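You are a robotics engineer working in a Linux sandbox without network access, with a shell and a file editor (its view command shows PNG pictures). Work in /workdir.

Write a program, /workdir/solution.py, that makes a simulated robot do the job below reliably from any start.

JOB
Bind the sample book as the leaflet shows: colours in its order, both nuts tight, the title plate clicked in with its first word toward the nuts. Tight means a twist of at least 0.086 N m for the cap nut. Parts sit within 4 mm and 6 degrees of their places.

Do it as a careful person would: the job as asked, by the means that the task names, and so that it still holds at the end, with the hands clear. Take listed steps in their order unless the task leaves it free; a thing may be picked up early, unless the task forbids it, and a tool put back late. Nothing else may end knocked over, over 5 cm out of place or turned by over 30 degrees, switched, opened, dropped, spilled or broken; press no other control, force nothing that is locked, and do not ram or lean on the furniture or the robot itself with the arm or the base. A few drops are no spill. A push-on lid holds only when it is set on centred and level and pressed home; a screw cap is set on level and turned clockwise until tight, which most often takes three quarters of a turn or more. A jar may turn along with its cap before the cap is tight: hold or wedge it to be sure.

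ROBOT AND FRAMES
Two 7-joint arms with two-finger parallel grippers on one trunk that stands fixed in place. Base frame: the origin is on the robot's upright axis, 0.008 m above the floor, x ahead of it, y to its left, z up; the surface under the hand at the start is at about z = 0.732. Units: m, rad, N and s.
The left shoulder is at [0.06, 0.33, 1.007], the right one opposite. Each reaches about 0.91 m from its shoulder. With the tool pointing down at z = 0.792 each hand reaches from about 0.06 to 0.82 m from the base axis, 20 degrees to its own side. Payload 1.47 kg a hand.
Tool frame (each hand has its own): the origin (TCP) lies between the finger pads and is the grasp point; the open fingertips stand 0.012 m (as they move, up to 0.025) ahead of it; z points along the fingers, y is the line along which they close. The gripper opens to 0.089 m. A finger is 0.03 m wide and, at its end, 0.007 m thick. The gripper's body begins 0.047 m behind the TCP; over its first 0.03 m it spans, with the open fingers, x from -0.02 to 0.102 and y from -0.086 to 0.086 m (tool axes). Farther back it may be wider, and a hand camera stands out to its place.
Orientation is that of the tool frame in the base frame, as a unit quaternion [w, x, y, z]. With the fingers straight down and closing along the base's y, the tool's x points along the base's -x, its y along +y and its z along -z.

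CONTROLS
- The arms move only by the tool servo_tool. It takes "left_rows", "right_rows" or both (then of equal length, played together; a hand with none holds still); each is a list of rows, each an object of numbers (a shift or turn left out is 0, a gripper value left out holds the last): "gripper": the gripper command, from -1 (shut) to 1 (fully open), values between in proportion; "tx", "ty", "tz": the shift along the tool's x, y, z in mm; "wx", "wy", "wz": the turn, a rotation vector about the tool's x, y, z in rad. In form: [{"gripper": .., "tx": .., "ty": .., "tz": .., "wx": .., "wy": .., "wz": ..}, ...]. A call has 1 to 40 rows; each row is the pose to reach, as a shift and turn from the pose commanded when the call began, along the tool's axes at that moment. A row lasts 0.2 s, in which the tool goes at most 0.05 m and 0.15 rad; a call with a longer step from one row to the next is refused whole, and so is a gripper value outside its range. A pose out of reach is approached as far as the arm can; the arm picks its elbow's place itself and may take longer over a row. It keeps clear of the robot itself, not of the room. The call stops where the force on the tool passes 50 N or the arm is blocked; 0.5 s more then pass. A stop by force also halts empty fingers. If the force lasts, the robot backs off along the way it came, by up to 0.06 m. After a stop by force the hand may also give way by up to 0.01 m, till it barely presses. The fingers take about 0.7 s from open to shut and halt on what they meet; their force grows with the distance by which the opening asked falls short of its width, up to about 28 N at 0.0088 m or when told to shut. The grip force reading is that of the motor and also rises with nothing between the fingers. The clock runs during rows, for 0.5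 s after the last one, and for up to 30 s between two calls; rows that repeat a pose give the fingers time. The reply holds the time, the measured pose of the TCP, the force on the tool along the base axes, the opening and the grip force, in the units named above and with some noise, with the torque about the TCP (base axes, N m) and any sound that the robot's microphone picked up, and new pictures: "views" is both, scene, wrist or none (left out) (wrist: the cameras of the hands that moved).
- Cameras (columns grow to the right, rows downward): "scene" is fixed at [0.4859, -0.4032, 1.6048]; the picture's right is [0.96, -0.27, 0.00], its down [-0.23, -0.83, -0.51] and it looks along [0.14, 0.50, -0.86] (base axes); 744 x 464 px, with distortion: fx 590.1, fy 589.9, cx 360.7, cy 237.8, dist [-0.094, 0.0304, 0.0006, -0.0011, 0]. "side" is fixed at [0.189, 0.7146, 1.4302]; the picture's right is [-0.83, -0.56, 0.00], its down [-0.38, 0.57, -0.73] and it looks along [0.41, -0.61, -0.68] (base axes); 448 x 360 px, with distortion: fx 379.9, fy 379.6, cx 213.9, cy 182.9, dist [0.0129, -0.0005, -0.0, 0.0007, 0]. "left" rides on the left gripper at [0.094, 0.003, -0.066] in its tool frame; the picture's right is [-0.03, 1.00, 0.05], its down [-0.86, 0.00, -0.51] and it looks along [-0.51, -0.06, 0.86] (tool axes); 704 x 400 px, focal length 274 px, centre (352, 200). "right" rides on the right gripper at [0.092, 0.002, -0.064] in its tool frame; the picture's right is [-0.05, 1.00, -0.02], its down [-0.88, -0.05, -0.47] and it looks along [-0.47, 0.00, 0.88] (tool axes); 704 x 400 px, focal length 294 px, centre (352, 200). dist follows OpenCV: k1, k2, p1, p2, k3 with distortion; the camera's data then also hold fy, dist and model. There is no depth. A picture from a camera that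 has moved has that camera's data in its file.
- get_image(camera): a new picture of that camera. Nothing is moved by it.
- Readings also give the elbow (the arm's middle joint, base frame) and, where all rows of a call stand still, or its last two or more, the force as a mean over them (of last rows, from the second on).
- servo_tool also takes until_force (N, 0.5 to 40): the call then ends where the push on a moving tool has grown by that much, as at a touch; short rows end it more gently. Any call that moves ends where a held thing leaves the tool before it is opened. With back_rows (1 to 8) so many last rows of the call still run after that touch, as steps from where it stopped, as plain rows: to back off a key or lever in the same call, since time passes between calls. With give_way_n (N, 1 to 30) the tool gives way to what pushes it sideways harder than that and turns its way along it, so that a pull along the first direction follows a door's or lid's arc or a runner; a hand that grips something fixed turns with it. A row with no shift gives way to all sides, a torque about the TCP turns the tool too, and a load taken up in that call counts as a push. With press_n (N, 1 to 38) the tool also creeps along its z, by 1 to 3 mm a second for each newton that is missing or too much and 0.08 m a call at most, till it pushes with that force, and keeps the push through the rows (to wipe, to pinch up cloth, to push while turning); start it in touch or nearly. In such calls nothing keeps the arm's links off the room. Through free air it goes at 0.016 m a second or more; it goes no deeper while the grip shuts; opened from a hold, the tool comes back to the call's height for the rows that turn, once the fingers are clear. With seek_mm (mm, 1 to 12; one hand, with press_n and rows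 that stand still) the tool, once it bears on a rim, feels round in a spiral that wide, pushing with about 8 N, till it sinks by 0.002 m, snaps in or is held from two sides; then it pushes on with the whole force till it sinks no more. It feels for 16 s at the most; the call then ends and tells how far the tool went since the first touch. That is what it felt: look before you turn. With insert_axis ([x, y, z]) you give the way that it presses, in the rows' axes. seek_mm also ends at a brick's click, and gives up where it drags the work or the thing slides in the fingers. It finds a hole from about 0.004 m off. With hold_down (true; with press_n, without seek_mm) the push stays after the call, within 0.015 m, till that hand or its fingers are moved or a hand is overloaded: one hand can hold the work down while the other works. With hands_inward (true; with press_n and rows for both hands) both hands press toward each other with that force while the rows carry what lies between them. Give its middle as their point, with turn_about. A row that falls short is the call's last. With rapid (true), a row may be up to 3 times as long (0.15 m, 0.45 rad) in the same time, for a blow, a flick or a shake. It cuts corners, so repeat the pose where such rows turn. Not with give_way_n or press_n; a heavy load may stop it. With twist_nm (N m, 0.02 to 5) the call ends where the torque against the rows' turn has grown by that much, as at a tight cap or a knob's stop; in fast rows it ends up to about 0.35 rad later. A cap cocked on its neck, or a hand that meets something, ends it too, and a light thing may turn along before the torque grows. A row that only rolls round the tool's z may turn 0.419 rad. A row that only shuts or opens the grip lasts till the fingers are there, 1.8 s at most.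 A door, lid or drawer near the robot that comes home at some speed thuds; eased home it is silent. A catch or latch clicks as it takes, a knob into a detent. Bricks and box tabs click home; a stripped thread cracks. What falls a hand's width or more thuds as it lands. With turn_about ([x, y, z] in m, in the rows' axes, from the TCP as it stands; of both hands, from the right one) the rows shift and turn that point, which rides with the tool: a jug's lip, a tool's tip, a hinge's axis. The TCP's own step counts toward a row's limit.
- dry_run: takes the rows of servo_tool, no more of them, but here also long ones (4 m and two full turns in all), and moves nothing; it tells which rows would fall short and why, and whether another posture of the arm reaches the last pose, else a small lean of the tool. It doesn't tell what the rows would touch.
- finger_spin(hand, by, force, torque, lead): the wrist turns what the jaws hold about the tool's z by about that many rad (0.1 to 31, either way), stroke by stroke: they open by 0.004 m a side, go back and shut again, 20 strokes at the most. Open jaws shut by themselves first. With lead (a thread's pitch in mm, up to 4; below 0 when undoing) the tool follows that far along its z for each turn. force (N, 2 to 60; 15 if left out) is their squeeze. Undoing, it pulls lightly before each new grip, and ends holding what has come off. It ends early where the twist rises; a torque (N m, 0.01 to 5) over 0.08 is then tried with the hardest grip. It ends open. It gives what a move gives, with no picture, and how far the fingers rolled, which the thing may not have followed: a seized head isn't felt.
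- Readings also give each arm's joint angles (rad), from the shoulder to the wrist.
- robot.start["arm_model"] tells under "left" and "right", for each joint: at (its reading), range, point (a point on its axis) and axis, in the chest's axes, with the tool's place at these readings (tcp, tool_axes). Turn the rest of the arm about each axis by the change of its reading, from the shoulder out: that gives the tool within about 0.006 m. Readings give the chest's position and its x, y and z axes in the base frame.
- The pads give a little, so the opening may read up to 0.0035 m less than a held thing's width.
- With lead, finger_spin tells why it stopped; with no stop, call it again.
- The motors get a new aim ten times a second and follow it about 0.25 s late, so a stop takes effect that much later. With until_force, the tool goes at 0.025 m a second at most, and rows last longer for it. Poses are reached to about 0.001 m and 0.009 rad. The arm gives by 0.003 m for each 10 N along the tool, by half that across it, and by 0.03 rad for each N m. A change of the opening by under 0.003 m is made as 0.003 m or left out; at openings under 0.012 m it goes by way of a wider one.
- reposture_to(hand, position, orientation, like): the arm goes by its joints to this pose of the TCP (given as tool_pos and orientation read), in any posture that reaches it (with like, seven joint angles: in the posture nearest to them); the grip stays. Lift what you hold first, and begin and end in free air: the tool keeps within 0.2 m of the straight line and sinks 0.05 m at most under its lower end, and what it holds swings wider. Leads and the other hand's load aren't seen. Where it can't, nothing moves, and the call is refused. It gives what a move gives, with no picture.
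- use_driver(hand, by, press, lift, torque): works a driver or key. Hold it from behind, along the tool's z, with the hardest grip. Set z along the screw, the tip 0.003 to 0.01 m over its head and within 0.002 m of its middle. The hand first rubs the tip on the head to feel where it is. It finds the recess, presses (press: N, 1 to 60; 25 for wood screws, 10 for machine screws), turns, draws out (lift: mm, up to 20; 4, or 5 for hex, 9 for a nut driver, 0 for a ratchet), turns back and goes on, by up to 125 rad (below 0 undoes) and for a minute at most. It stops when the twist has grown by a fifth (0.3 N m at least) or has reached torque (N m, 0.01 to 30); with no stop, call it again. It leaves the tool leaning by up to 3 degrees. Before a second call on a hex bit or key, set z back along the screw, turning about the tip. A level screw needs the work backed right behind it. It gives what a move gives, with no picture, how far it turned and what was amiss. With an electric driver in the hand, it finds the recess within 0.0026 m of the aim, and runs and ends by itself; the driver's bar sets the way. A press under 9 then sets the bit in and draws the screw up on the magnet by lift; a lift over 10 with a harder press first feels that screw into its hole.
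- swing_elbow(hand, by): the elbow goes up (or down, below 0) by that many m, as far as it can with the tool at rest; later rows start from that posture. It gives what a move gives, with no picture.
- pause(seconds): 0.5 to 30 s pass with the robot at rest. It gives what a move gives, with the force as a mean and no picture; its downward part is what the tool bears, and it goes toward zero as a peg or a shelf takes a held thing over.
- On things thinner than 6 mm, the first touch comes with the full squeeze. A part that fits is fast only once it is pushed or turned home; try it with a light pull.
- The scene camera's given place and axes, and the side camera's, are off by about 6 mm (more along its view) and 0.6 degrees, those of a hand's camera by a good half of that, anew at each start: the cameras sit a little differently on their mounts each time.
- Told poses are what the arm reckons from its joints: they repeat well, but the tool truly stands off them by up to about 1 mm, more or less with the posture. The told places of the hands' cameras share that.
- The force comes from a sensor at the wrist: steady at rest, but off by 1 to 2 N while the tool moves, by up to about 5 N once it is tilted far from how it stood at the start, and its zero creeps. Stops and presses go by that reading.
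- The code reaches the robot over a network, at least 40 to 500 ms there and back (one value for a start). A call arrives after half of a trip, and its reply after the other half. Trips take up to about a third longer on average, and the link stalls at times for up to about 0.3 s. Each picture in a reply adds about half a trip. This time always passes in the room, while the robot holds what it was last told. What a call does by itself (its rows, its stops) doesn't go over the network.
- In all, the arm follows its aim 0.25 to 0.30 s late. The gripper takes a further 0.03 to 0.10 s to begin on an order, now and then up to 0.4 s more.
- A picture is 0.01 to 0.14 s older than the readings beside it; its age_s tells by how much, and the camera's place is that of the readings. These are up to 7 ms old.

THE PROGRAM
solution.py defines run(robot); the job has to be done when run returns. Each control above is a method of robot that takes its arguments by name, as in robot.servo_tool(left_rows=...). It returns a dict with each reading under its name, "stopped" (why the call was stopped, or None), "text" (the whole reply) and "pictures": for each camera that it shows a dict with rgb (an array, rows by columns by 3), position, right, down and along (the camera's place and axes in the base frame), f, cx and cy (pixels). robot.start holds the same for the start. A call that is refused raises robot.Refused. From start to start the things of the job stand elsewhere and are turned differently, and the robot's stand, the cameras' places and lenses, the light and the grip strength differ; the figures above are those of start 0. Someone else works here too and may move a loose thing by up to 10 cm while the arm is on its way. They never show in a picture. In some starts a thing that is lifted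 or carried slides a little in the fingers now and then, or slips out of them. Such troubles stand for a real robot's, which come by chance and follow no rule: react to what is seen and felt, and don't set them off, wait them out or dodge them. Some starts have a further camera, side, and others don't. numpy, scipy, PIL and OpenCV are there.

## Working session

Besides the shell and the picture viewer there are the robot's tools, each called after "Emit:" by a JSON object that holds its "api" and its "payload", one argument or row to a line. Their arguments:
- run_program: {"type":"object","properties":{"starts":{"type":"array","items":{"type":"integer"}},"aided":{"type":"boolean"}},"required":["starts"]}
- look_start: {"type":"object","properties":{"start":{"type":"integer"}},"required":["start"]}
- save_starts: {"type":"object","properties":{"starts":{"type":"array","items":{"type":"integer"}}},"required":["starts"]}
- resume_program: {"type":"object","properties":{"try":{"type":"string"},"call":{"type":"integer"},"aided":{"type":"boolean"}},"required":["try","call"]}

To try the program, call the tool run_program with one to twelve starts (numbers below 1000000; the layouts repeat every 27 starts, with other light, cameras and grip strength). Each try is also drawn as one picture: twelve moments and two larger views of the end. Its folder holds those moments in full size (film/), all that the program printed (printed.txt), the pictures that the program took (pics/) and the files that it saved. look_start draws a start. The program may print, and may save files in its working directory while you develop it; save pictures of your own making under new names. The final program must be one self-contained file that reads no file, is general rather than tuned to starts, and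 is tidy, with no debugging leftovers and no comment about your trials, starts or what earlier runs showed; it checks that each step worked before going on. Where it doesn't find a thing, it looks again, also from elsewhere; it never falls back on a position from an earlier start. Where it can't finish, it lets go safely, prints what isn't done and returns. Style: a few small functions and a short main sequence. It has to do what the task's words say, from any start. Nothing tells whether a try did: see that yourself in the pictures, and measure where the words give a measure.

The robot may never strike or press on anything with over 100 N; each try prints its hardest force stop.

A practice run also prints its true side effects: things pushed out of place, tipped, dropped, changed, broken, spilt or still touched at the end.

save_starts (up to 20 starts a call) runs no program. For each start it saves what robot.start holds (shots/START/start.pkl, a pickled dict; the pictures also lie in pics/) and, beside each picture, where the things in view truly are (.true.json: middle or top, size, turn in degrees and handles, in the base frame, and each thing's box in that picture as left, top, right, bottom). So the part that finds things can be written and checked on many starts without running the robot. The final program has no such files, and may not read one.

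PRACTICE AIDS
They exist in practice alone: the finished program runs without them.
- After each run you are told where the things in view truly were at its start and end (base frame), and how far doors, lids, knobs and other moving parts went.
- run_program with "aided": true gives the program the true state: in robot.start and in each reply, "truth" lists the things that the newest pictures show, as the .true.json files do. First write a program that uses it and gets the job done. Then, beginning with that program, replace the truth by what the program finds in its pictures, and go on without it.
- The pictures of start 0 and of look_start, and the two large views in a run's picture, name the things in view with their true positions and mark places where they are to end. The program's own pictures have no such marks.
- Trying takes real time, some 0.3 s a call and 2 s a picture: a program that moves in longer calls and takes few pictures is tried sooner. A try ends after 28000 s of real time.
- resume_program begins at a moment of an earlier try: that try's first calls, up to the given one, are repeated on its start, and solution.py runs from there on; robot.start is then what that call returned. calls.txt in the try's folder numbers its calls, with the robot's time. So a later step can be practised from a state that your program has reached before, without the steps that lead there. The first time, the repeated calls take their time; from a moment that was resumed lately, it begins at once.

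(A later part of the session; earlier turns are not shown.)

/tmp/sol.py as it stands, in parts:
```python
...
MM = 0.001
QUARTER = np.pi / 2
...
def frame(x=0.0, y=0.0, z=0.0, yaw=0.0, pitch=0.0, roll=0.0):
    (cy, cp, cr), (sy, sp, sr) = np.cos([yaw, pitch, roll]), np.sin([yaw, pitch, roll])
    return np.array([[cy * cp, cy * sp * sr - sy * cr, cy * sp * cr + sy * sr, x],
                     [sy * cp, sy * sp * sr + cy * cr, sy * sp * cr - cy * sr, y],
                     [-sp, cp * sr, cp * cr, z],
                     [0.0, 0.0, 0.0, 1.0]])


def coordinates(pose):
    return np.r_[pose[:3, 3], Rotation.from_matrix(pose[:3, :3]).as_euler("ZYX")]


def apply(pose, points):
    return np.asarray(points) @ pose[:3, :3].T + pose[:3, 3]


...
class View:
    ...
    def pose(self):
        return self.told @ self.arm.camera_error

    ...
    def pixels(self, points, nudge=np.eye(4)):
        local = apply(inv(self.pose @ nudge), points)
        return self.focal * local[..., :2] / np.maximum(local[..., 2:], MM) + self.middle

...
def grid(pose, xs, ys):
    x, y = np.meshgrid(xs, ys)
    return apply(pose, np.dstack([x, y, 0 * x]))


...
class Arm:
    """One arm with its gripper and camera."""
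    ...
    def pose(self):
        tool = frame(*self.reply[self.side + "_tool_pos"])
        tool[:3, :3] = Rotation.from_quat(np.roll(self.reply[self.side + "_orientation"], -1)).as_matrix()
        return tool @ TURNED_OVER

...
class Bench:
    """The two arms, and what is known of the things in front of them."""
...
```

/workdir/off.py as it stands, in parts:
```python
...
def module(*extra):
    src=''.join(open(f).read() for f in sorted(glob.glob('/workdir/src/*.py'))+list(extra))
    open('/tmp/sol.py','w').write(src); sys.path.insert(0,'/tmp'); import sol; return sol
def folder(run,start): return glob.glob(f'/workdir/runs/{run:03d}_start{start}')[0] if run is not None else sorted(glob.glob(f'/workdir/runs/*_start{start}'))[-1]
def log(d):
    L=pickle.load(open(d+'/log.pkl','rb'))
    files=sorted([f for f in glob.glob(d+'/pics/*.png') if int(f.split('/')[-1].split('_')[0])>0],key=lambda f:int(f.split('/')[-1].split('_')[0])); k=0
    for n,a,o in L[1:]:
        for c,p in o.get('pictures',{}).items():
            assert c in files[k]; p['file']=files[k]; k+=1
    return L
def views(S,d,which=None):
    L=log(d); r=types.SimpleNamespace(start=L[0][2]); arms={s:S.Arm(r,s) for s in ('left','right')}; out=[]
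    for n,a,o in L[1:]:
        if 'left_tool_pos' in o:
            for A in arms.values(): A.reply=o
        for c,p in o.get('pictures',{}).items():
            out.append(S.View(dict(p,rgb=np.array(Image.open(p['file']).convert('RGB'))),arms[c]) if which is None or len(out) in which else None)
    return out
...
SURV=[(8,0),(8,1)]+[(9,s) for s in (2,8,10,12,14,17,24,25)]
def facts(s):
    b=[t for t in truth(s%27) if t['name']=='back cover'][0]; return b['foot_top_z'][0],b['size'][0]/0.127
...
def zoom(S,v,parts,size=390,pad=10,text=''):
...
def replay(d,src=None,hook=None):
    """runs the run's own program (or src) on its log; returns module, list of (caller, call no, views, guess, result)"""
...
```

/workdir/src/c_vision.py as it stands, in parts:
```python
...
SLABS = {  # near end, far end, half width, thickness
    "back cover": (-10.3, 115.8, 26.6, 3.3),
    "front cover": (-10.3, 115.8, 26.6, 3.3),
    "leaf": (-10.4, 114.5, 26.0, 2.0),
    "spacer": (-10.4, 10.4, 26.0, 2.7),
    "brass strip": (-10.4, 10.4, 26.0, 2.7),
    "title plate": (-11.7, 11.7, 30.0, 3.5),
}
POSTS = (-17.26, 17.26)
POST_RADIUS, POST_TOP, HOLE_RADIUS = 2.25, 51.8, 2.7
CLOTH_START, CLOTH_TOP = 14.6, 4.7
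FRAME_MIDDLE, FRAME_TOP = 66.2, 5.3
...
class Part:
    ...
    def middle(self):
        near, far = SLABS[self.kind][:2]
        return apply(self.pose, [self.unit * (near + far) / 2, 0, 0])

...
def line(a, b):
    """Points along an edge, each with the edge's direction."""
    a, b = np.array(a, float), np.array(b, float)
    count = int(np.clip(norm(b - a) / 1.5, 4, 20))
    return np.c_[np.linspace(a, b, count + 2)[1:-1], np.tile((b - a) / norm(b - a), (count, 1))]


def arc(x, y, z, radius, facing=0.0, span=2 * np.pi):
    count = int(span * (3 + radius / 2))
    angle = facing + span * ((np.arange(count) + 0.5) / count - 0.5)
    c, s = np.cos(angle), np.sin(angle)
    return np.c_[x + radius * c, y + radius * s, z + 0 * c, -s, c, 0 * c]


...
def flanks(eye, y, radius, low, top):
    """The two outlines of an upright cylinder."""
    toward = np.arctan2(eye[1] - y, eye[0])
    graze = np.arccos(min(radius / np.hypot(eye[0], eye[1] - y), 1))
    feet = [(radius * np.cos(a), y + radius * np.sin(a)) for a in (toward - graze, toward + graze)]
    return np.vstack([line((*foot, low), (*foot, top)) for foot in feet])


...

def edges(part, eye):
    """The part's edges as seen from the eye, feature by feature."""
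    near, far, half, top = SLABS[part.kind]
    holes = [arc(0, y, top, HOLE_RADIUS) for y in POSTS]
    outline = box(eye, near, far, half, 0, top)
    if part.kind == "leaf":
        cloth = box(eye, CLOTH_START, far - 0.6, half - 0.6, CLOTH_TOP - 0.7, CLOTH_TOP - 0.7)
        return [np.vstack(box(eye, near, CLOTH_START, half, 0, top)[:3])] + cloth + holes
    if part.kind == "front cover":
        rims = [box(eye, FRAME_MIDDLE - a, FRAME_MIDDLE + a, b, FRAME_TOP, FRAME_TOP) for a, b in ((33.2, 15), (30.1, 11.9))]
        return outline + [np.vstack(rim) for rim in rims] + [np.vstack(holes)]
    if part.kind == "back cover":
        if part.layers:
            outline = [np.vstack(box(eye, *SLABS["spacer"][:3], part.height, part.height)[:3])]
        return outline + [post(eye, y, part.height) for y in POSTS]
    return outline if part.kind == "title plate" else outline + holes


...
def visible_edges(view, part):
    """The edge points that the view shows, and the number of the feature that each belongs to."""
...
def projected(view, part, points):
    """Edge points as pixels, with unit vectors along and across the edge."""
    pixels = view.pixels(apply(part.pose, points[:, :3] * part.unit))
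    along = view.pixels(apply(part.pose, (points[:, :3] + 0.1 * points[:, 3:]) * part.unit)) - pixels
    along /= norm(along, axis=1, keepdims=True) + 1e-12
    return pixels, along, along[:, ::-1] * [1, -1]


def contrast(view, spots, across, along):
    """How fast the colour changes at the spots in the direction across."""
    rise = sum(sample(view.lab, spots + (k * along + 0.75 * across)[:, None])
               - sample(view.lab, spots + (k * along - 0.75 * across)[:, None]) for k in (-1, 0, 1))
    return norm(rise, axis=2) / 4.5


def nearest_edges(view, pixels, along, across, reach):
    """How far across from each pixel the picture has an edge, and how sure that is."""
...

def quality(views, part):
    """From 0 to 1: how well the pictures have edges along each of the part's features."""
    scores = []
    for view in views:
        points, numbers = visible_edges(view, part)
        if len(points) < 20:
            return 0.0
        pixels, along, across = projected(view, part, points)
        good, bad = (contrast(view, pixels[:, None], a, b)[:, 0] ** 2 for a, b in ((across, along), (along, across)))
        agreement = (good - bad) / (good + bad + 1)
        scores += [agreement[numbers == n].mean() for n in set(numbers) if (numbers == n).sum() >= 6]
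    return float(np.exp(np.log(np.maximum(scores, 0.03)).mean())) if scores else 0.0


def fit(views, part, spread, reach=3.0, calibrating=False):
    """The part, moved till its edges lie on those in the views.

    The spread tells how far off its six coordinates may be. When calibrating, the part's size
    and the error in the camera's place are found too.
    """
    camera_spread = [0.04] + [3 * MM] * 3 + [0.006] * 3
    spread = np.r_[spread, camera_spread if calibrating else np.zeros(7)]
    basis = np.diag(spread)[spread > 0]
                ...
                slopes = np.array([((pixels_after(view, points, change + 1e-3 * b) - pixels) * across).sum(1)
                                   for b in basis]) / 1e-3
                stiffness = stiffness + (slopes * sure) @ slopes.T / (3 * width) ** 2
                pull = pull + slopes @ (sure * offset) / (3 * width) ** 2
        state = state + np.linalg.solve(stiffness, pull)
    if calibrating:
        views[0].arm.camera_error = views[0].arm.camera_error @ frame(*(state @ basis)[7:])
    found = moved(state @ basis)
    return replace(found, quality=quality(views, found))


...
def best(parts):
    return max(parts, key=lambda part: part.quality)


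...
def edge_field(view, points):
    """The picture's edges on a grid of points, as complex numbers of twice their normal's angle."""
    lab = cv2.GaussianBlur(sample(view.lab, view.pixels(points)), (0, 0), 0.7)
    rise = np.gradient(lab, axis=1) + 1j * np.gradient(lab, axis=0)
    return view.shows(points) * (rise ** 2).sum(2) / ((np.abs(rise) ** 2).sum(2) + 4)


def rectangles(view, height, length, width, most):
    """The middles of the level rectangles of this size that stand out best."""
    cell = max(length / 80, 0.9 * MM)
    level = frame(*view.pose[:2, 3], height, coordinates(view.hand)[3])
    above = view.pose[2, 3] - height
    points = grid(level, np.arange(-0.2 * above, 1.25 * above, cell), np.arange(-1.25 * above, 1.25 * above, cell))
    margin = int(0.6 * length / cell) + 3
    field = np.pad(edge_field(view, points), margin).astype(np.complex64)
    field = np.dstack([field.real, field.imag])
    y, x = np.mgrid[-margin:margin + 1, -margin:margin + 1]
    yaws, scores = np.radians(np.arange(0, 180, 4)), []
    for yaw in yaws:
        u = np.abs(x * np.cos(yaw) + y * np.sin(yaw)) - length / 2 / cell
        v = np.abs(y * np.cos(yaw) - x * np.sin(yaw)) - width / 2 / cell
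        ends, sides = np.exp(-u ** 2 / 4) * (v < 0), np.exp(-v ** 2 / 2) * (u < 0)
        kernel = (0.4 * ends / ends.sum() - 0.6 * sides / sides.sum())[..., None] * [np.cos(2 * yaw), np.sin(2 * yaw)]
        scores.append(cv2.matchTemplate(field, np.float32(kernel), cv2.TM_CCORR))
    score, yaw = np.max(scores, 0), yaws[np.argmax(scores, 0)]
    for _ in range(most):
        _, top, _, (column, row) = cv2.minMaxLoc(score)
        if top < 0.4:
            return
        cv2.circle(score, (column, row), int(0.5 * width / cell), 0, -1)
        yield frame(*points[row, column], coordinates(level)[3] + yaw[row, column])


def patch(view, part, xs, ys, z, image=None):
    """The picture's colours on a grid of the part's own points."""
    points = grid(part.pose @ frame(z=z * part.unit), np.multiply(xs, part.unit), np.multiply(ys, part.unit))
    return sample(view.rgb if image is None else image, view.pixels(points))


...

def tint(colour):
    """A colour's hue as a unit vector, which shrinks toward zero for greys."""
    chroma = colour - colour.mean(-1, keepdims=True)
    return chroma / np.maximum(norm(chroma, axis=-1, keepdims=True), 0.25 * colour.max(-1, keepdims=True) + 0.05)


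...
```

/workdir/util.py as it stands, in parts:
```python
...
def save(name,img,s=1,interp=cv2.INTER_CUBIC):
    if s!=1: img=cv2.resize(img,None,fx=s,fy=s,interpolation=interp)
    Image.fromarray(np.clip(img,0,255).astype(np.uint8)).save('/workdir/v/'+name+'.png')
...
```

View /workdir/v/a.png

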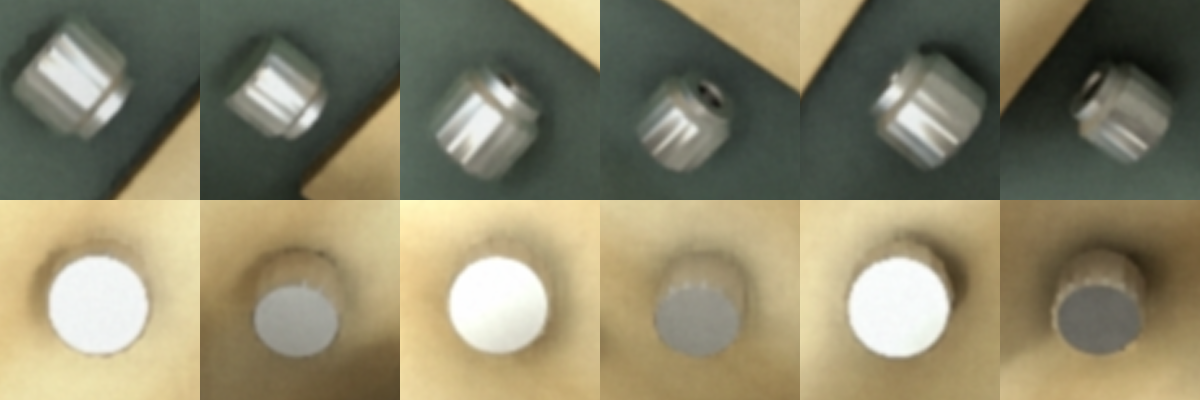

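View /workdir/v/b.png

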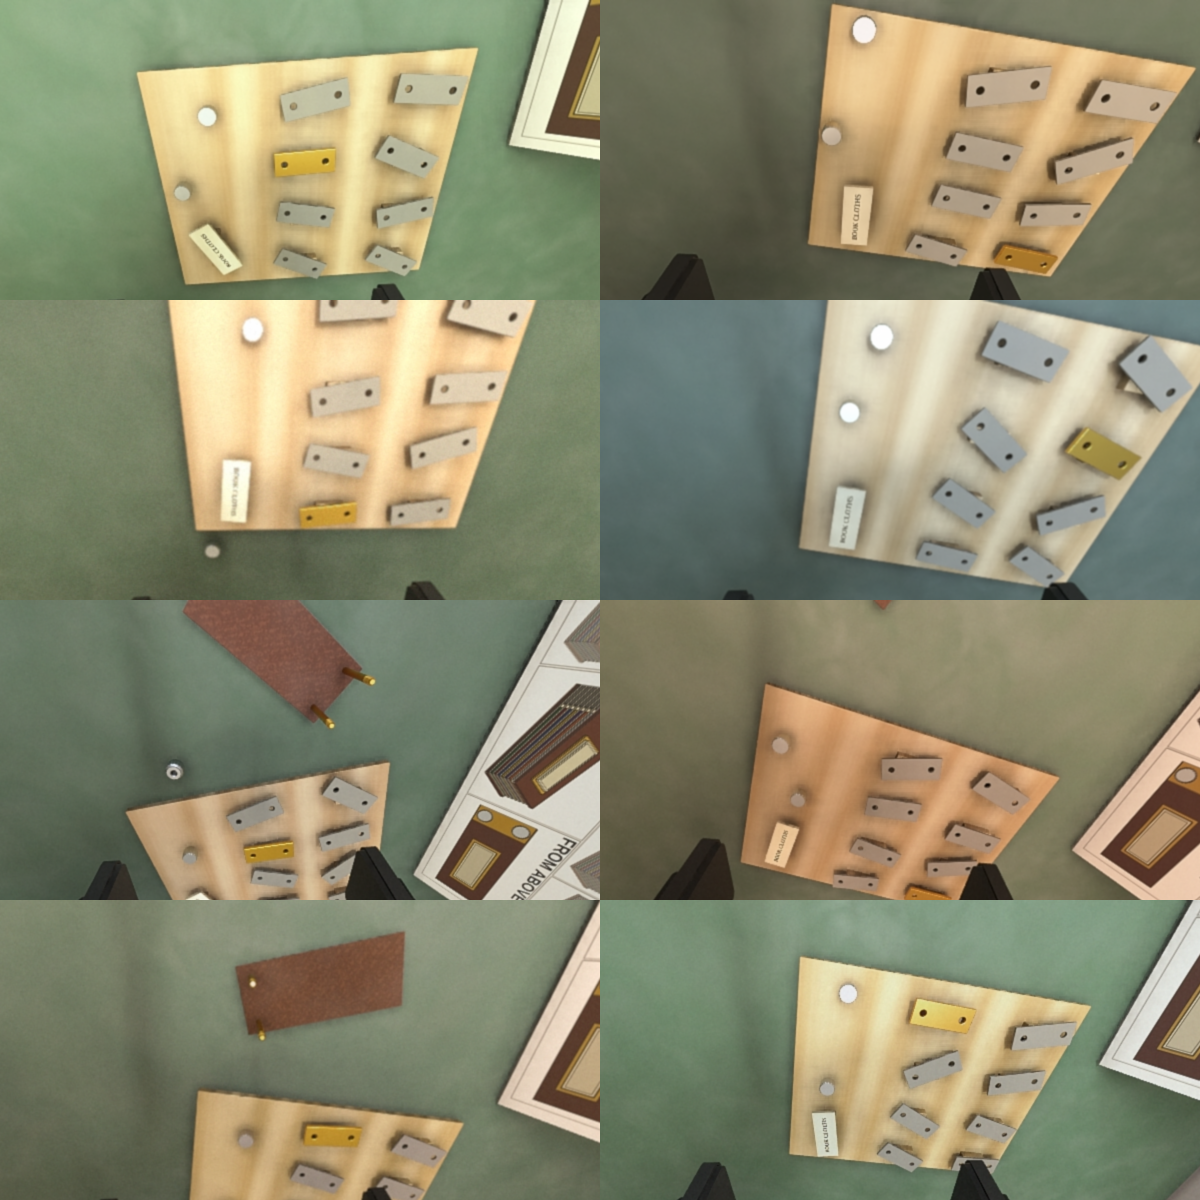

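```bash
cd /workdir && cat dims.py | head -40; grep -n "def gripping" -A2 src/d_arm.py; ls runs | tail -3
```

```text
# offline: fit part dimensions from many calibrated views
from vis import *
import util, pickle
from util import save, grid
c0=np.load('c0.npy'); CL=frame(*c0[:3]); CL[:3,:3]=Rotation.from_rotvec(c0[3:6]).as_matrix()
def gfit(views,model,pose,d,sd,sp=(3e-3,3e-3,1e-3,0.05,0,0),sc=[0]*6,show=None,reaches=(4,3,2,1.5,1,1,0.8,0.8,0.8)):
    S=np.r_[sp,sc,sd]; x=np.zeros(len(S)); d=np.array(d,float)
    def pts(v,x,eye,n=None):
        P=pose@frame(*x[:6]); E=model(eye,d+x[12:]); return v.pixels(apply(P,E[:,:3]*MM),frame(*x[6:12])),v.pixels(apply(P,(E[:,:3]+0.1*E[:,3:])*MM),frame(*x[6:12]))
    for r in reaches:
        A=[];B=[];W=[]
        for v in views:
            eye=apply(inverse(pose),v.pose[:3,3])/MM; p,q=pts(v,x*S,eye); a=q-p; a/=np.linalg.norm(a,axis=1,keepdims=True)
            n,o,w=match(v,p,a,r)
            J=np.stack([((pts(v,(x+1e-4*e)*S,eye)[0]-p)*n).sum(1)/1e-4 for e in np.eye(len(S))],1)
            A.append(J);B.append(o);W.append(w)
        A=np.vstack(A);B=np.concatenate(B);w=np.concatenate(W)
        x+=np.linalg.solve(A.T@(A*w[:,None])/r**2+np.eye(len(S)),A.T@(B*w)/r**2-x)
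    X=x*S; print('pose',np.round(coordinates(pose@frame(*X[:6])),4),'cam',np.round(X[6:12]*1000,2),'dims',np.round(d+X[12:],2),'q',np.round([w.mean() for w in W],2))
    if show is not None:
        for v in views:
            p,_=pts(v,X,apply(inverse(pose),v.pose[:3,3])/MM); show.append(draw(v,p))
    return pose@frame(*X[:6]),frame(*X[6:12])
def draw(v,p,size=390,w=None):
    ok=(np.abs(p-v.middle)<v.middle+20).all(1)
    if not ok.any(): return np.zeros((size,size,3),np.uint8)
    lo=p[ok].min(0)-8; hi=p[ok].max(0)+8; s=size/(hi-lo).max(); lo=(lo+hi)/2-size/s/2
    im=cv2.warpAffine((v.rgb*255).astype(np.uint8),np.array([[s,0,-lo[0]*s],[0,s,-lo[1]*s]]),(size,size),flags=cv2.INTER_CUBIC)
    for k,u in enumerate(p):
        if ok[k]: cv2.circle(im,tuple(np.round((u-lo)*s).astype(int).tolist()),1,(0,255,255) if w is None or w[k]>0.4 else (255,0,255),-1)
    return im
if __name__=='__main__':
    A=[View(l[2],CL) for l in pickle.load(open('runs/006_start0/log.pkl','rb'))]
    L3=pickle.load(open('runs/003_start0/log.pkl','rb')); B=[View(o['pictures'][c],CL if c=='left' else np.eye(4)) for t,c,o in L3]
    show=[]
    holes=lambda y,z,r:np.vstack([arc(0,y,z,r),arc(0,-y,z,r)])
    leaf=lambda e,d:np.vstack([slab(e,d[0],d[1],d[2],-d[3],0),slab(e,d[4],d[5],d[6],0,d[7]),holes(d[8],0,d[9])])
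    gfit([A[k] for k in (0,1,2,3,4,7,10,11)]+[B[8],B[9]],leaf,frame(0.5766,0.22655,0.7499,np.radians(90.5)),[-10.4,114.4,26,2,14.5,113,25,2.7,17.25,2.75],[1]*10,show=show)
    front=lambda e,d:np.vstack([slab(e,d[0],d[1],d[2],-d[3],0),slab(e,d[4],d[5],d[6],d[7],d[7]),slab(e,d[10],d[11],d[12],d[7],d[7]),holes(d[8],0,d[9])])
    gfit([A[k] for k in (12,13,14)]+[B[10],B[11]],front,frame(0.7238,0.3825,0.7512,np.radians(99)),[-10.4,116,27,3,33,99.5,15.3,2,17.25,2.75,36,96,12],[1]*13,show=show)
30:    def gripping(self):
31-        return self.reply[self.side + "_finger_force"] > 2.0 and self.opening > 0.004
32-
018_start1
019_start1
019_start24
```

```bash
cd /workdir && python - <<'E'
p='src/c_vision.py'; s=open(p).read()
s=s.replace('''    "title plate": (-11.7, 11.7, 30.0, 3.5),
''','''    "title plate": (-11.7, 11.7, 30.0, 3.5),
    "nut": (-7.7, 7.7, 7.7, 14.5),
''')
s=s.replace('''CLOTH_START,''','''NUT = [7.0, 7.7, 3.0, 13.8, 14.5, 5.5, 2.5]
CLOTH_START,''',1)
s=s.replace('''def edges(part, eye):
    """The part's edges as seen from the eye, feature by feature."""
''','''def nut_edges(eye, standing):
    cap, radius, shoulder, crown, top, collar, bore = NUT
    toward = np.arctan2(eye[1], eye[0])
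    if standing:
        return [arc(0, 0, top, cap, facing, np.pi) for facing in (0, np.pi)]
    mouth = [arc(0, 0, 0, collar, toward, 2 * np.pi if eye[2] < 0 else 2.6)] if eye[2] < 0.6 * norm(eye[:2]) else []
    hole = [arc(0, 0, 0, bore)] if eye[2] < -0.4 * norm(eye[:2]) else []
    if eye[2] < -2 * norm(eye[:2]):
        return hole + [arc(0, 0, shoulder, radius, toward + np.pi, np.pi), arc(0, 0, crown, radius, toward, np.pi)]
    end = arc(0, 0, crown, radius, toward + np.pi * (eye[2] > top), 2.6)
    return [flanks(eye, 0, radius, shoulder, crown), end] + mouth + hole


def edges(part, eye):
    """The part's edges as seen from the eye, feature by feature."""
    if part.kind == "nut":
        return nut_edges(eye, part.pose[2, 2] > 0.9)
''')
open(p,'w').write(s)
E
cat > nutdim.py <<'E'
from off import *
np.set_printoptions(suppress=True,linewidth=200,precision=2)
S=module(); MM=0.001
V=views(S,folder(13,24))[-18:]
V[0].arm.camera_error=S.frame(*np.array([-2.4,2.6,-1.,-1.1,-3.,7.4])/1000)
u=facts(24)[1]*MM; print(facts(24))
def gfit(vs,part,sp,sd):
    D0=np.array(S.NUT); Sg=np.r_[sp,sd]; x=np.zeros(len(Sg))
    def pts(v,X,eye):
        S.NUT=D0+X[6:]; p=S.replace(part,pose=part.pose@S.frame(*X[:6])); return S.projected(v,p,np.vstack(S.edges(p,eye)))
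    for r in (3,2,1.5,1,1,.8,.8,.8):
        A=np.eye(len(x)); b=-x
        for v in vs:
            eye=S.apply(np.linalg.inv(part.pose),v.pose[:3,3])/u; p,al,ac=pts(v,x*Sg,eye); o,w=S.nearest_edges(v,p,al,ac,r)
            J=np.array([((pts(v,(x+1e-4*e)*Sg,eye)[0]-p)*ac).sum(1)/1e-4 for e in np.eye(len(x))]); A=A+(J*w)@J.T/r**2; b=b+J@(o*w)/r**2
        x=x+np.linalg.solve(A,b)
    X=x*Sg; S.NUT=D0+X[6:]; p=S.replace(part,pose=part.pose@S.frame(*X[:6])); p.quality=S.quality(vs,p); print(S.NUT,p.pose[:3,3]*1000,p.quality); return p
st=S.fit(V[6:12],S.Part('nut',S.frame(0.571,-0.094,0.757),u),(3*MM,3*MM,5*MM,0,0,0)); st=gfit(V[6:12],st,(3*MM,3*MM,5*MM,0,0,0),[1,0,0,0,0,0,0])
R=[S.fit(V[:6],S.Part('nut',S.frame(0.488,-0.216,0.758,y,np.pi/2)@S.frame(z=-0.008),u),(1*MM,3*MM,3*MM,0,0,0.2),reach=8) for y in np.arange(0,6.28,0.39)]
print(np.array([r.quality for r in R])); ly=gfit(V[:6],S.best(R),(3*MM,3*MM,3*MM,0,0.1,0.2),[0,1,0,1,0,1,1]); print(ly.pose[:3,2])
save('a',tile([zoom(S,v,[ly if k<6 else st],size=200) for k,v in enumerate(V[:12])],6))
E
python nutdim.py
```

```text
(0.75, 1.0236220472440944)
[ 6.94  7.7   3.   13.8  14.5   5.5   2.5 ] [571.07 -93.99 756.71] 0.8914027810096741
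[0.36 0.26 0.23 0.21 0.3  0.18 0.13 0.34 0.33 0.23 0.16 0.19 0.23 0.24 0.15 0.28 0.37]
[ 6.94  6.4   3.   13.49 14.5   6.48  2.5 ] [ 480.49 -218.94  756.96] 0.4641653597354889
[ 1.   -0.05 -0.05]
```

View /workdir/v/a.png

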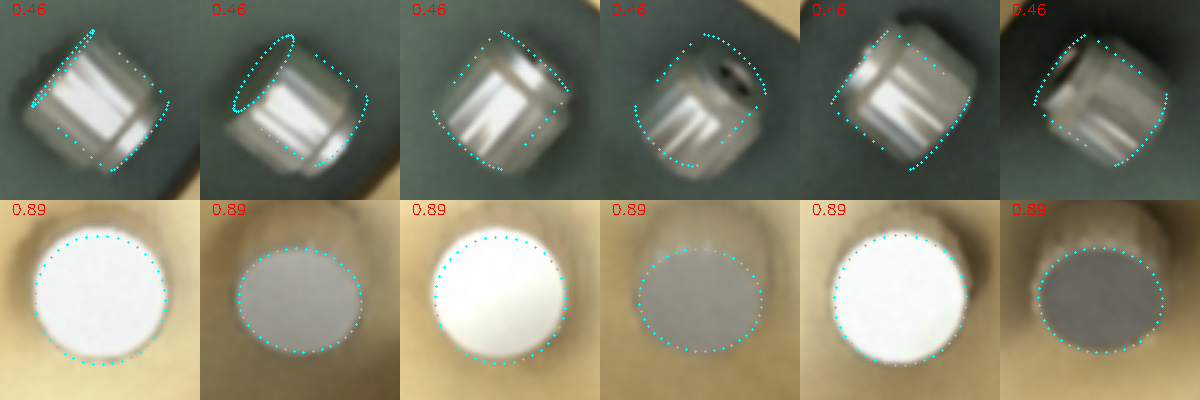

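```bash
cd /workdir && python - <<'E'
p='src/c_vision.py'; s=open(p).read()
a=s.index('def quality('); b=s.index('def fit(')
s=s[:a]+'''def quality(views, part, shifts=np.zeros((1, 3))):
    """From 0 to 1 for each shift of the part: how well the pictures have edges along each of its features."""
    scores = []
    for view in views:
        points, numbers = visible_edges(view, part)
        if len(points) < 20:
            return np.zeros(len(shifts))
        _, along, across = projected(view, part, points)
        spots = view.pixels(apply(part.pose, points[:, None, :3] * part.unit) + shifts)
        good, bad = contrast(view, spots, across, along) ** 2, contrast(view, spots, along, across) ** 2
        agreement = (good - bad) / (good + bad + 1)
        scores += [agreement[numbers == n].mean(0) for n in set(numbers) if (numbers == n).sum() >= 6]
    return np.exp(np.log(np.maximum(scores, 0.03)).mean(0)) if scores else np.zeros(len(shifts))


def scan(views, part, reach):
    """The part at the best of the places within reach that lie level with it."""
    steps = np.arange(-reach, reach + MM / 2, MM)
    shifts = grid(np.eye(4), steps, steps).reshape(-1, 3)
    scores = quality(views, part, shifts)
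    return replace(part, pose=frame(*shifts[scores.argmax()]) @ part.pose, quality=scores.max())


'''+s[b:]
s=s.replace("quality=quality(views, found))","quality=quality(views, found)[0])")
a=s.index('def nut_edges'); b=s.index('def edges(')
s=s[:a]+'''def nut_edges(eye, upright):
    cap, radius, shoulder, crown, top, collar, bore = NUT
    toward = np.arctan2(eye[1], eye[0])
    if upright > 0.7:
        return [arc(0, 0, top, cap, facing, np.pi) for facing in (0, np.pi)]
    hole = [arc(0, 0, 0, bore)] if eye[2] < -0.4 * norm(eye[:2]) else []
    if upright < -0.7:
        return hole + [arc(0, 0, shoulder, radius, toward + np.pi, np.pi), arc(0, 0, crown, radius, toward, np.pi)]
    streaks = [line((*apply(frame(yaw=toward + a), [radius, 0, 5]),), (*apply(frame(yaw=toward + a), [radius, 0, 12]),))
               for a in (-0.6, -0.2, 0.2, 0.6)]
    return hole + [flanks(eye, 0, radius, shoulder + 1, crown - 1), np.vstack(streaks), arc(0, 0, shoulder, cap, toward, 2.0),
                   arc(0, 0, 0, collar, toward + np.pi * (eye[2] < 0), 2.0), arc(0, 0, top, cap, toward + np.pi * (eye[2] > top), 2.0)]


'''+s[b:]
open(p,'w').write(s)
E
cat > nutdim.py <<'E'
from off import *
import itertools
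np.set_printoptions(suppress=True,linewidth=200,precision=2)
S=module(); MM=0.001
V=views(S,folder(13,24))[-18:]
V[0].arm.camera_error=S.frame(*np.array([-2.4,2.6,-1.,-1.1,-3.,7.4])/1000)
u=facts(24)[1]*MM
st=S.Part('nut',S.frame(0.571,-0.094,0.757),u)
for r in (3,2): st=S.fit(V[6:12],st,(3*MM,3*MM,1*MM,0,0,0),r,calibrating=True); print(st.pose[:3,3]*1000,st.unit*1000,S.coordinates(V[0].arm.camera_error)*1000)
for sub in [(0,),(2,),(4,),(0,2),(0,4),(1,5),(0,3,5),(1,3,5),(0,1,2,3,4,5)]:
    t=time.time(); R=[S.scan([V[k] for k in sub],S.Part('nut',S.frame(0.490,-0.218,0.758,y,np.pi/2)@S.frame(z=-0.008),u),0.006) for y in np.arange(24)*np.pi/12]
    ly=S.best(R); print(sub,np.array([int(r.quality*100) for r in R]),S.apply(ly.pose,[0,0,0.008])*1000,round(time.time()-t,1))
save('a',tile([zoom(S,v,[ly],size=200) for k,v in enumerate(V[:6])],6))
E
python nutdim.py
```

```text
[571.05 -93.79 757.19] 1.0053546255422088 [-2.32  2.95  1.02 -1.07 -2.69  8.07]
[571.04 -93.79 757.21] 1.002749685095057 [-2.33  2.97  1.15 -0.83 -2.61  8.37]
(0,) [55 41 26 18 23 29 32 29 22 26 39 55 57 38 22 18 19 26 25 22 14 25 30 49] [ 487. -221.  758.] 0.1
(2,) [36 41 27 23 35 29 30 29 23 24 29 53 52 38 23 16 25 27 30 24 18 20 23 35] [ 487. -221.  758.] 0.1
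(4,) [40 36 28 19 22 32 38 32 28 20 26 42 54 43 31 15 25 30 34 31 28 36 35 34] [ 487. -221.  758.] 0.1
(0, 2) [38 38 24 18 25 27 29 24 21 21 26 54 55 36 20 14 20 27 26 19 15 16 22 36] [ 487. -221.  758.] 0.3
(0, 4) [39 36 23 17 21 27 34 26 20 22 28 48 55 38 21 16 21 26 28 21 17 22 28 33] [ 487. -221.  758.] 0.3
(1, 5) [48 34 25 20 19 20 27 19 19 21 30 40 47 44 24 19 18 25 26 19 18 21 30 37] [ 485. -220.  758.] 0.3
(0, 3, 5) [41 38 23 19 19 23 31 22 17 19 25 39 39 29 23 15 15 22 21 20 19 18 27 33] [ 486. -221.  758.] 0.4
(1, 3, 5) [41 38 23 21 21 21 26 21 18 20 28 39 38 32 20 16 17 21 21 21 19 20 28 36] [ 486. -221.  758.] 0.5
(0, 1, 2, 3, 4, 5) [36 34 23 18 19 20 27 21 18 20 25 41 45 32 19 13 16 22 21 19 18 19 25 30] [ 487. -221.  758.] 0.8
```

View /workdir/v/a.png

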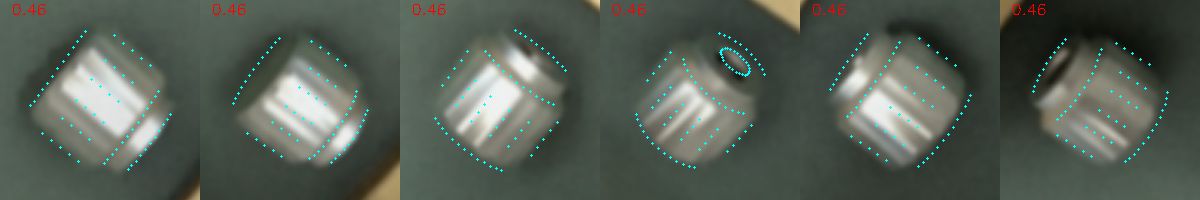

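```bash
cd /workdir && cat >> nutdim.py <<'E'
def sc(D):
    S.NUT=D; return S.best([S.scan(V[:6],S.Part('nut',S.frame(0.487,-0.221,z,y,np.pi/2)@S.frame(z=-0.008),u),0.002) for y in (3.0,3.1) for z in (0.757,0.758)])
D=np.array([7.0,7.2,3.0,12.5,13.0,5.0,2.5])
for it in range(2):
    for k in (0,1,2,4,5,6):
        C=[D+d*np.eye(7)[k] for d in (-.8,-.4,0,.4,.8)]; q=[sc(c).quality for c in C]; D=C[np.argmax(q)]
    print(D,max(q))
ly=sc(D); print(ly.pose)
for sub in [(0,),(2,),(4,),(0,2),(0,4),(1,5),(0,3,5),(1,3,5),(0,1,2,3,4,5)]:
    R=[S.scan([V[k] for k in sub],S.Part('nut',S.frame(0.490,-0.218,0.7573,y,np.pi/2)@S.frame(z=-0.008),u),0.006) for y in np.arange(24)*np.pi/12]
    print(sub,np.array([int(r.quality*100) for r in R]),S.apply(S.best(R).pose,[0,0,0.008])*1000)
save('a',tile([zoom(S,v,[ly],size=200) for k,v in enumerate(V[:6])],6))
E
python nutdim.py | tail -15
```

```text
[ 7.8  7.2  3.4 12.5 13.4  4.6  2.1] 0.58759016
[ 7.   7.2  3.4 12.5 13.8  4.6  2.1] 0.6410228
[[-0.   -0.04 -1.    0.49]
 [ 0.   -1.    0.04 -0.22]
 [-1.    0.    0.    0.76]
 [ 0.    0.    0.    1.  ]]
(0,) [63 39 25 19 25 31 39 28 23 21 36 60 81 40 20 21 18 30 34 23 17 18 24 52] [ 487.  -221.   757.3]
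(2,) [35 32 33 29 38 35 38 25 22 21 29 60 69 30 22 15 20 29 34 27 19 21 26 36] [ 487.  -221.   757.3]
(4,) [42 36 21 21 21 27 36 30 21 19 25 41 75 37 25 18 23 33 38 35 32 35 35 35] [ 487.  -221.   757.3]
(0, 2) [45 34 25 18 26 33 36 24 21 19 28 60 75 30 19 16 17 26 28 22 18 16 25 38] [ 487.  -221.   757.3]
(0, 4) [52 29 22 18 20 25 32 26 18 17 29 46 78 30 22 15 19 27 29 24 24 22 27 33] [ 487.  -221.   757.3]
(1, 5) [47 36 19 21 19 24 27 26 22 21 31 47 61 36 19 20 19 23 30 20 19 23 31 43] [ 487.  -221.   757.3]
(0, 3, 5) [48 35 20 18 23 27 33 22 18 17 24 40 53 26 20 18 16 23 24 22 18 19 29 40] [ 487.  -221.   757.3]
(1, 3, 5) [45 36 23 20 19 27 30 24 18 20 26 38 51 29 18 17 17 22 25 19 17 20 29 38] [ 487.  -220.   757.3]
(0, 1, 2, 3, 4, 5) [41 30 20 17 18 25 30 23 17 17 25 40 61 25 18 15 15 23 22 19 20 18 26 32] [ 487.  -221.   757.3]
```

View /workdir/v/a.png

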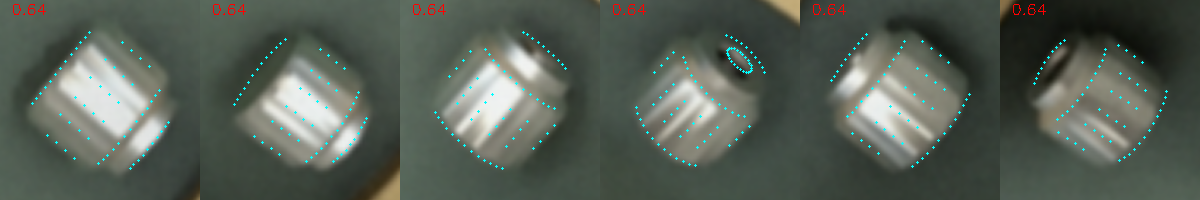

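```bash
cd /workdir && cat > state.py <<'E'
# python state.py runs/dir call > restore.py : code that rebuilds the bench as it was when that call had returned
import sys,io,contextlib
from off import *
d,call=sys.argv[1],int(sys.argv[2]); G={}
def hook(S):
    init=S.Bench.__init__
    def i2(b,*a,**k):
        init(b,*a,**k); G['b']=b; r=b.left.robot; T=type(r); ga=T.__getattr__
        def g(s,n):
            if s.i>=call: raise End
            return ga(s,n)
        T.__getattr__=g
    S.Bench.__init__=i2
with contextlib.redirect_stdout(io.StringIO()): S,F=replay(d,hook=hook)
np.set_printoptions(precision=6,suppress=True,linewidth=10**6); b=G['b']
R=lambda x:repr(x).replace('\n','').replace('array(','np.array(').replace(', dtype=float32','')
print('\ndef restore(robot):\n    left, right = Arm(robot, "left"), Arm(robot, "right")\n    bench = Bench(left, right)')
for a in (b.left,b.right):
    for k,v in vars(a).items():
        if k not in ('robot','reply','side'): print(f'    {a.side}.{k} = {R(v)}')
for k,v in vars(b).items():
    if k not in ('left','right'): print(f'    bench.{k} = {R(v)}')
print('    return bench, left, right')
E
python state.py runs/019_start1 433 > restore.py; cut -c1-150 restore.py | tail -8
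python - <<'E'
p='src/c_vision.py'; s=open(p).read()
s=s.replace('''"nut": (-7.7, 7.7, 7.7, 14.5)''','''"nut": (-7.2, 7.2, 7.2, 13.6)''')
s=s.replace('''NUT = [7.0, 7.7, 3.0, 13.8, 14.5, 5.5, 2.5]''','''NUT_RADIUS, NUT_TOP, NUT_SHOULDER, NUT_COLLAR = 7.1, 13.6, 3.4, 4.6''')
a=s.index('def nut_edges'); b=s.index('def edges(')
s=s[:a]+'''def nut_edges(eye, upright):
    """The edges that stand out on a shiny cap nut as it stands, lies or stands on its head."""
    toward = np.arctan2(eye[1], eye[0])
    if upright > 0.7:
        return [arc(0, 0, NUT_TOP, NUT_RADIUS, facing, np.pi) for facing in (0, np.pi)]
    bore = [arc(0, 0, 0, POST_RADIUS)] if eye[2] < -0.4 * norm(eye[:2]) else []
    if upright < -0.7:
        return bore + [arc(0, 0, NUT_SHOULDER, NUT_RADIUS, toward + np.pi, np.pi), arc(0, 0, NUT_TOP, NUT_RADIUS, toward, np.pi)]
    streaks = [line((x, y, 5), (x, y, 12)) for x, y in arc(0, 0, 0, NUT_RADIUS, toward, 1.4)[::2, :2]]
    rims = [arc(0, 0, z, radius, toward + np.pi * facing, 2.0) for z, radius, facing in
            ((0, NUT_COLLAR, eye[2] < 0), (NUT_SHOULDER, NUT_RADIUS, False), (NUT_TOP, NUT_RADIUS, eye[2] > NUT_TOP))]
    return bore + rims + [flanks(eye, 0, NUT_RADIUS, NUT_SHOULDER + 1, NUT_TOP - 2), np.vstack(streaks)]


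'''+s[b:]
s=s.replace("nut_edges(eye, part.pose[2, 2] > 0.9)","nut_edges(eye, part.pose[2, 2])")
a=s.index('def rectangles'); b=s.index('def patch(')
s=s[:a]+'''def outlines(view, height, length, kernel, yaws, most):
    """The poses at which a level outline stands out best; the kernel gives its edges as edge_field does."""
    cell = max(length / 80, 0.9 * MM)
    level = frame(*view.pose[:2, 3], height, coordinates(view.hand)[3])
    above = view.pose[2, 3] - height
    points = grid(level, np.arange(-0.2 * above, 1.25 * above, cell), np.arange(-1.25 * above, 1.25 * above, cell))
    margin = int(0.6 * length / cell) + 3
    field = np.pad(edge_field(view, points), margin)
    field = np.float32(np.dstack([field.real, field.imag]))
    y, x = np.mgrid[-margin:margin + 1, -margin:margin + 1]
    turned = [kernel((x + 1j * y) * np.exp(-1j * yaw), cell) * np.exp(2j * yaw) for yaw in yaws]
    scores = [cv2.matchTemplate(field, np.float32(np.dstack([k.real, k.imag])), cv2.TM_CCORR) for k in turned]
    score, yaw = np.max(scores, 0), np.take(yaws, np.argmax(scores, 0))
    for _ in range(most):
        _, top, _, (column, row) = cv2.minMaxLoc(score)
        if top < 0.3:
            return
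        cv2.circle(score, (column, row), 15, 0, -1)
        yield frame(*points[row, column], coordinates(level)[3] + yaw[row, column])


def rectangles(view, height, length, width, most):
    def kernel(cells, cell):
        u, v = np.abs(cells.real) - length / 2 / cell, np.abs(cells.imag) - width / 2 / cell
        ends, sides = np.exp(-u ** 2 / 4) * (v < 0), np.exp(-v ** 2 / 2) * (u < 0)
        return 0.4 * ends / ends.sum() - 0.6 * sides / sides.sum()

    return outlines(view, height, length, kernel, np.radians(np.arange(0, 180, 4)), most)


def rings(view, height, radius, most):
    def kernel(cells, cell):
        rim = np.exp(-(np.abs(cells) - radius / cell) ** 2 / 2)
        return rim / rim.sum() * np.exp(2j * np.angle(cells))

    return outlines(view, height, 2 * radius, kernel, [0.0], most)


'''+s[b:]
a=s.index('def tint(')
s=s[:a]+'''def nut_at(views, middle, unit, turns):
    """The nut near this point, in whichever of its attitudes suits the views best."""
    attitudes = [(0, 0), (0, np.pi)] + [(yaw, QUARTER) for yaw in np.arange(turns) * 2 * np.pi / turns]
    poses = [frame(*middle, yaw, pitch) @ frame(z=-unit * NUT_TOP / 2) for yaw, pitch in attitudes]
    return best(scan(views, Part("nut", pose, unit), 0.005) for pose in poses)


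'''+s[a:]
s=s.replace('''        near, far = SLABS[self.kind][:2]
        return apply(self.pose, [self.unit * (near + far) / 2, 0, 0])''','''        near, far, _, top = np.multiply(SLABS[self.kind], self.unit)
        return apply(self.pose, [(near + far) / 2, 0, top / 2 if self.kind == "nut" else 0])''')
open(p,'w').write(s)
E
cat > nuttest.py <<'E'
from off import *
np.set_printoptions(suppress=True,linewidth=200,precision=2)
S=module(); MM=0.001; ims=[]
for r,s in SURV:
    z,u=facts(s); u*=MM; C=[]; t=time.time()
    for v in views(S,folder(r,s),[6,7,8,9])[6:10]:
        for m in S.rings(v,z+0.012,7.5*u,10):
            C.append((S.nut_at([v],m[:3,3],u,12),v))
    C.sort(key=lambda c:-c[0].quality); K=[]
    for p,v in C:
        if all(np.linalg.norm(p.middle-q.middle)>0.016 for q,_ in K): K.append((p,v))
    print(s,len(C),round(time.time()-t,1),[(np.round(p.middle[:2],3).tolist(),round(p.pose[2,2]),round(float(p.quality),2)) for p,v in K[:3]])
    ims+=[zoom(S,v,[p],size=100,pad=12,text=str(round(p.pose[2,2]))) for p,v in K[:6]]
save('a',tile(ims,12))
E
python nuttest.py
```

```text
    right.source = np.array([[-0.200484,  0.979697, -0.      ,  0.682446],       [-0.979697, -0.200484,  0.      , -0.206982],       [-0.      ,  0.  
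    right.loose = []
    right.pulls = [(np.array([[ 0.      ,  1.      ,  0.      ,  0.661869],       [-1.      ,  0.      ,  0.      , -0.128625],       [ 0.      ,  0. 
    right.aim = np.array([[ 0.031745,  0.999475,  0.006433,  0.394296],       [-0.999201,  0.031892, -0.024072, -0.013176],       [-0.024264, -0.00566
    bench.unit = np.float64(0.0010081318454814535)
    bench.book = Part(kind='back cover', pose=np.array([[-0.025461, -0.999676,  0.      ,  0.393785],       [ 0.999676, -0.025461,  0.      , -0.01354
    bench.cloths = np.array([[0.28502 , 0.470663, 0.287728],       [0.624916, 0.217485, 0.210668],       [0.318857, 0.386061, 0.631692],       [0.8136
    return bench, left, right
0 36 3.2 [([0.57, -0.047], 1, 0.98), ([0.539, -0.112], 1, 0.97), ([0.902, 0.009], 0, 0.95)]
1 36 3.1 [([0.605, -0.024], 1, 0.98), ([0.585, -0.096], 1, 0.96), ([0.77, -0.116], -1, 0.54)]
2 31 2.8 [([0.546, -0.18], 1, 0.99), ([0.6, 0.009], 1, 0.98), ([0.641, -0.151], -1, 0.55)]
8 36 2.9 [([0.588, -0.06], 1, 0.98), ([0.612, -0.014], 1, 0.97), ([0.666, -0.131], -1, 0.56)]
10 40 3.1 [([0.549, -0.215], 1, 0.98), ([0.55, -0.114], 1, 0.93), ([0.877, -0.175], 0, 0.65)]
12 40 3.3 [([0.534, -0.105], 1, 0.99), ([0.548, -0.159], 1, 0.98), ([0.881, -0.103], 0, 0.63)]
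14 40 3.3 [([0.599, -0.163], 1, 0.98), ([0.558, -0.325], 1, 0.92), ([0.808, 0.066], 1, 0.63)]
17 39 3.2 [([0.607, -0.052], 1, 0.97), ([0.587, -0.139], 1, 0.97), ([0.891, -0.022], 0, 0.63)]
24 40 3.1 [([0.574, -0.092], 1, 0.97), ([0.494, -0.214], 1, 0.89), ([0.705, -0.154], 1, 0.64)]
25 37 2.9 [([0.598, -0.093], 1, 0.96), ([0.603, -0.009], 1, 0.76), ([0.884, -0.037], 0, 0.65)]
```

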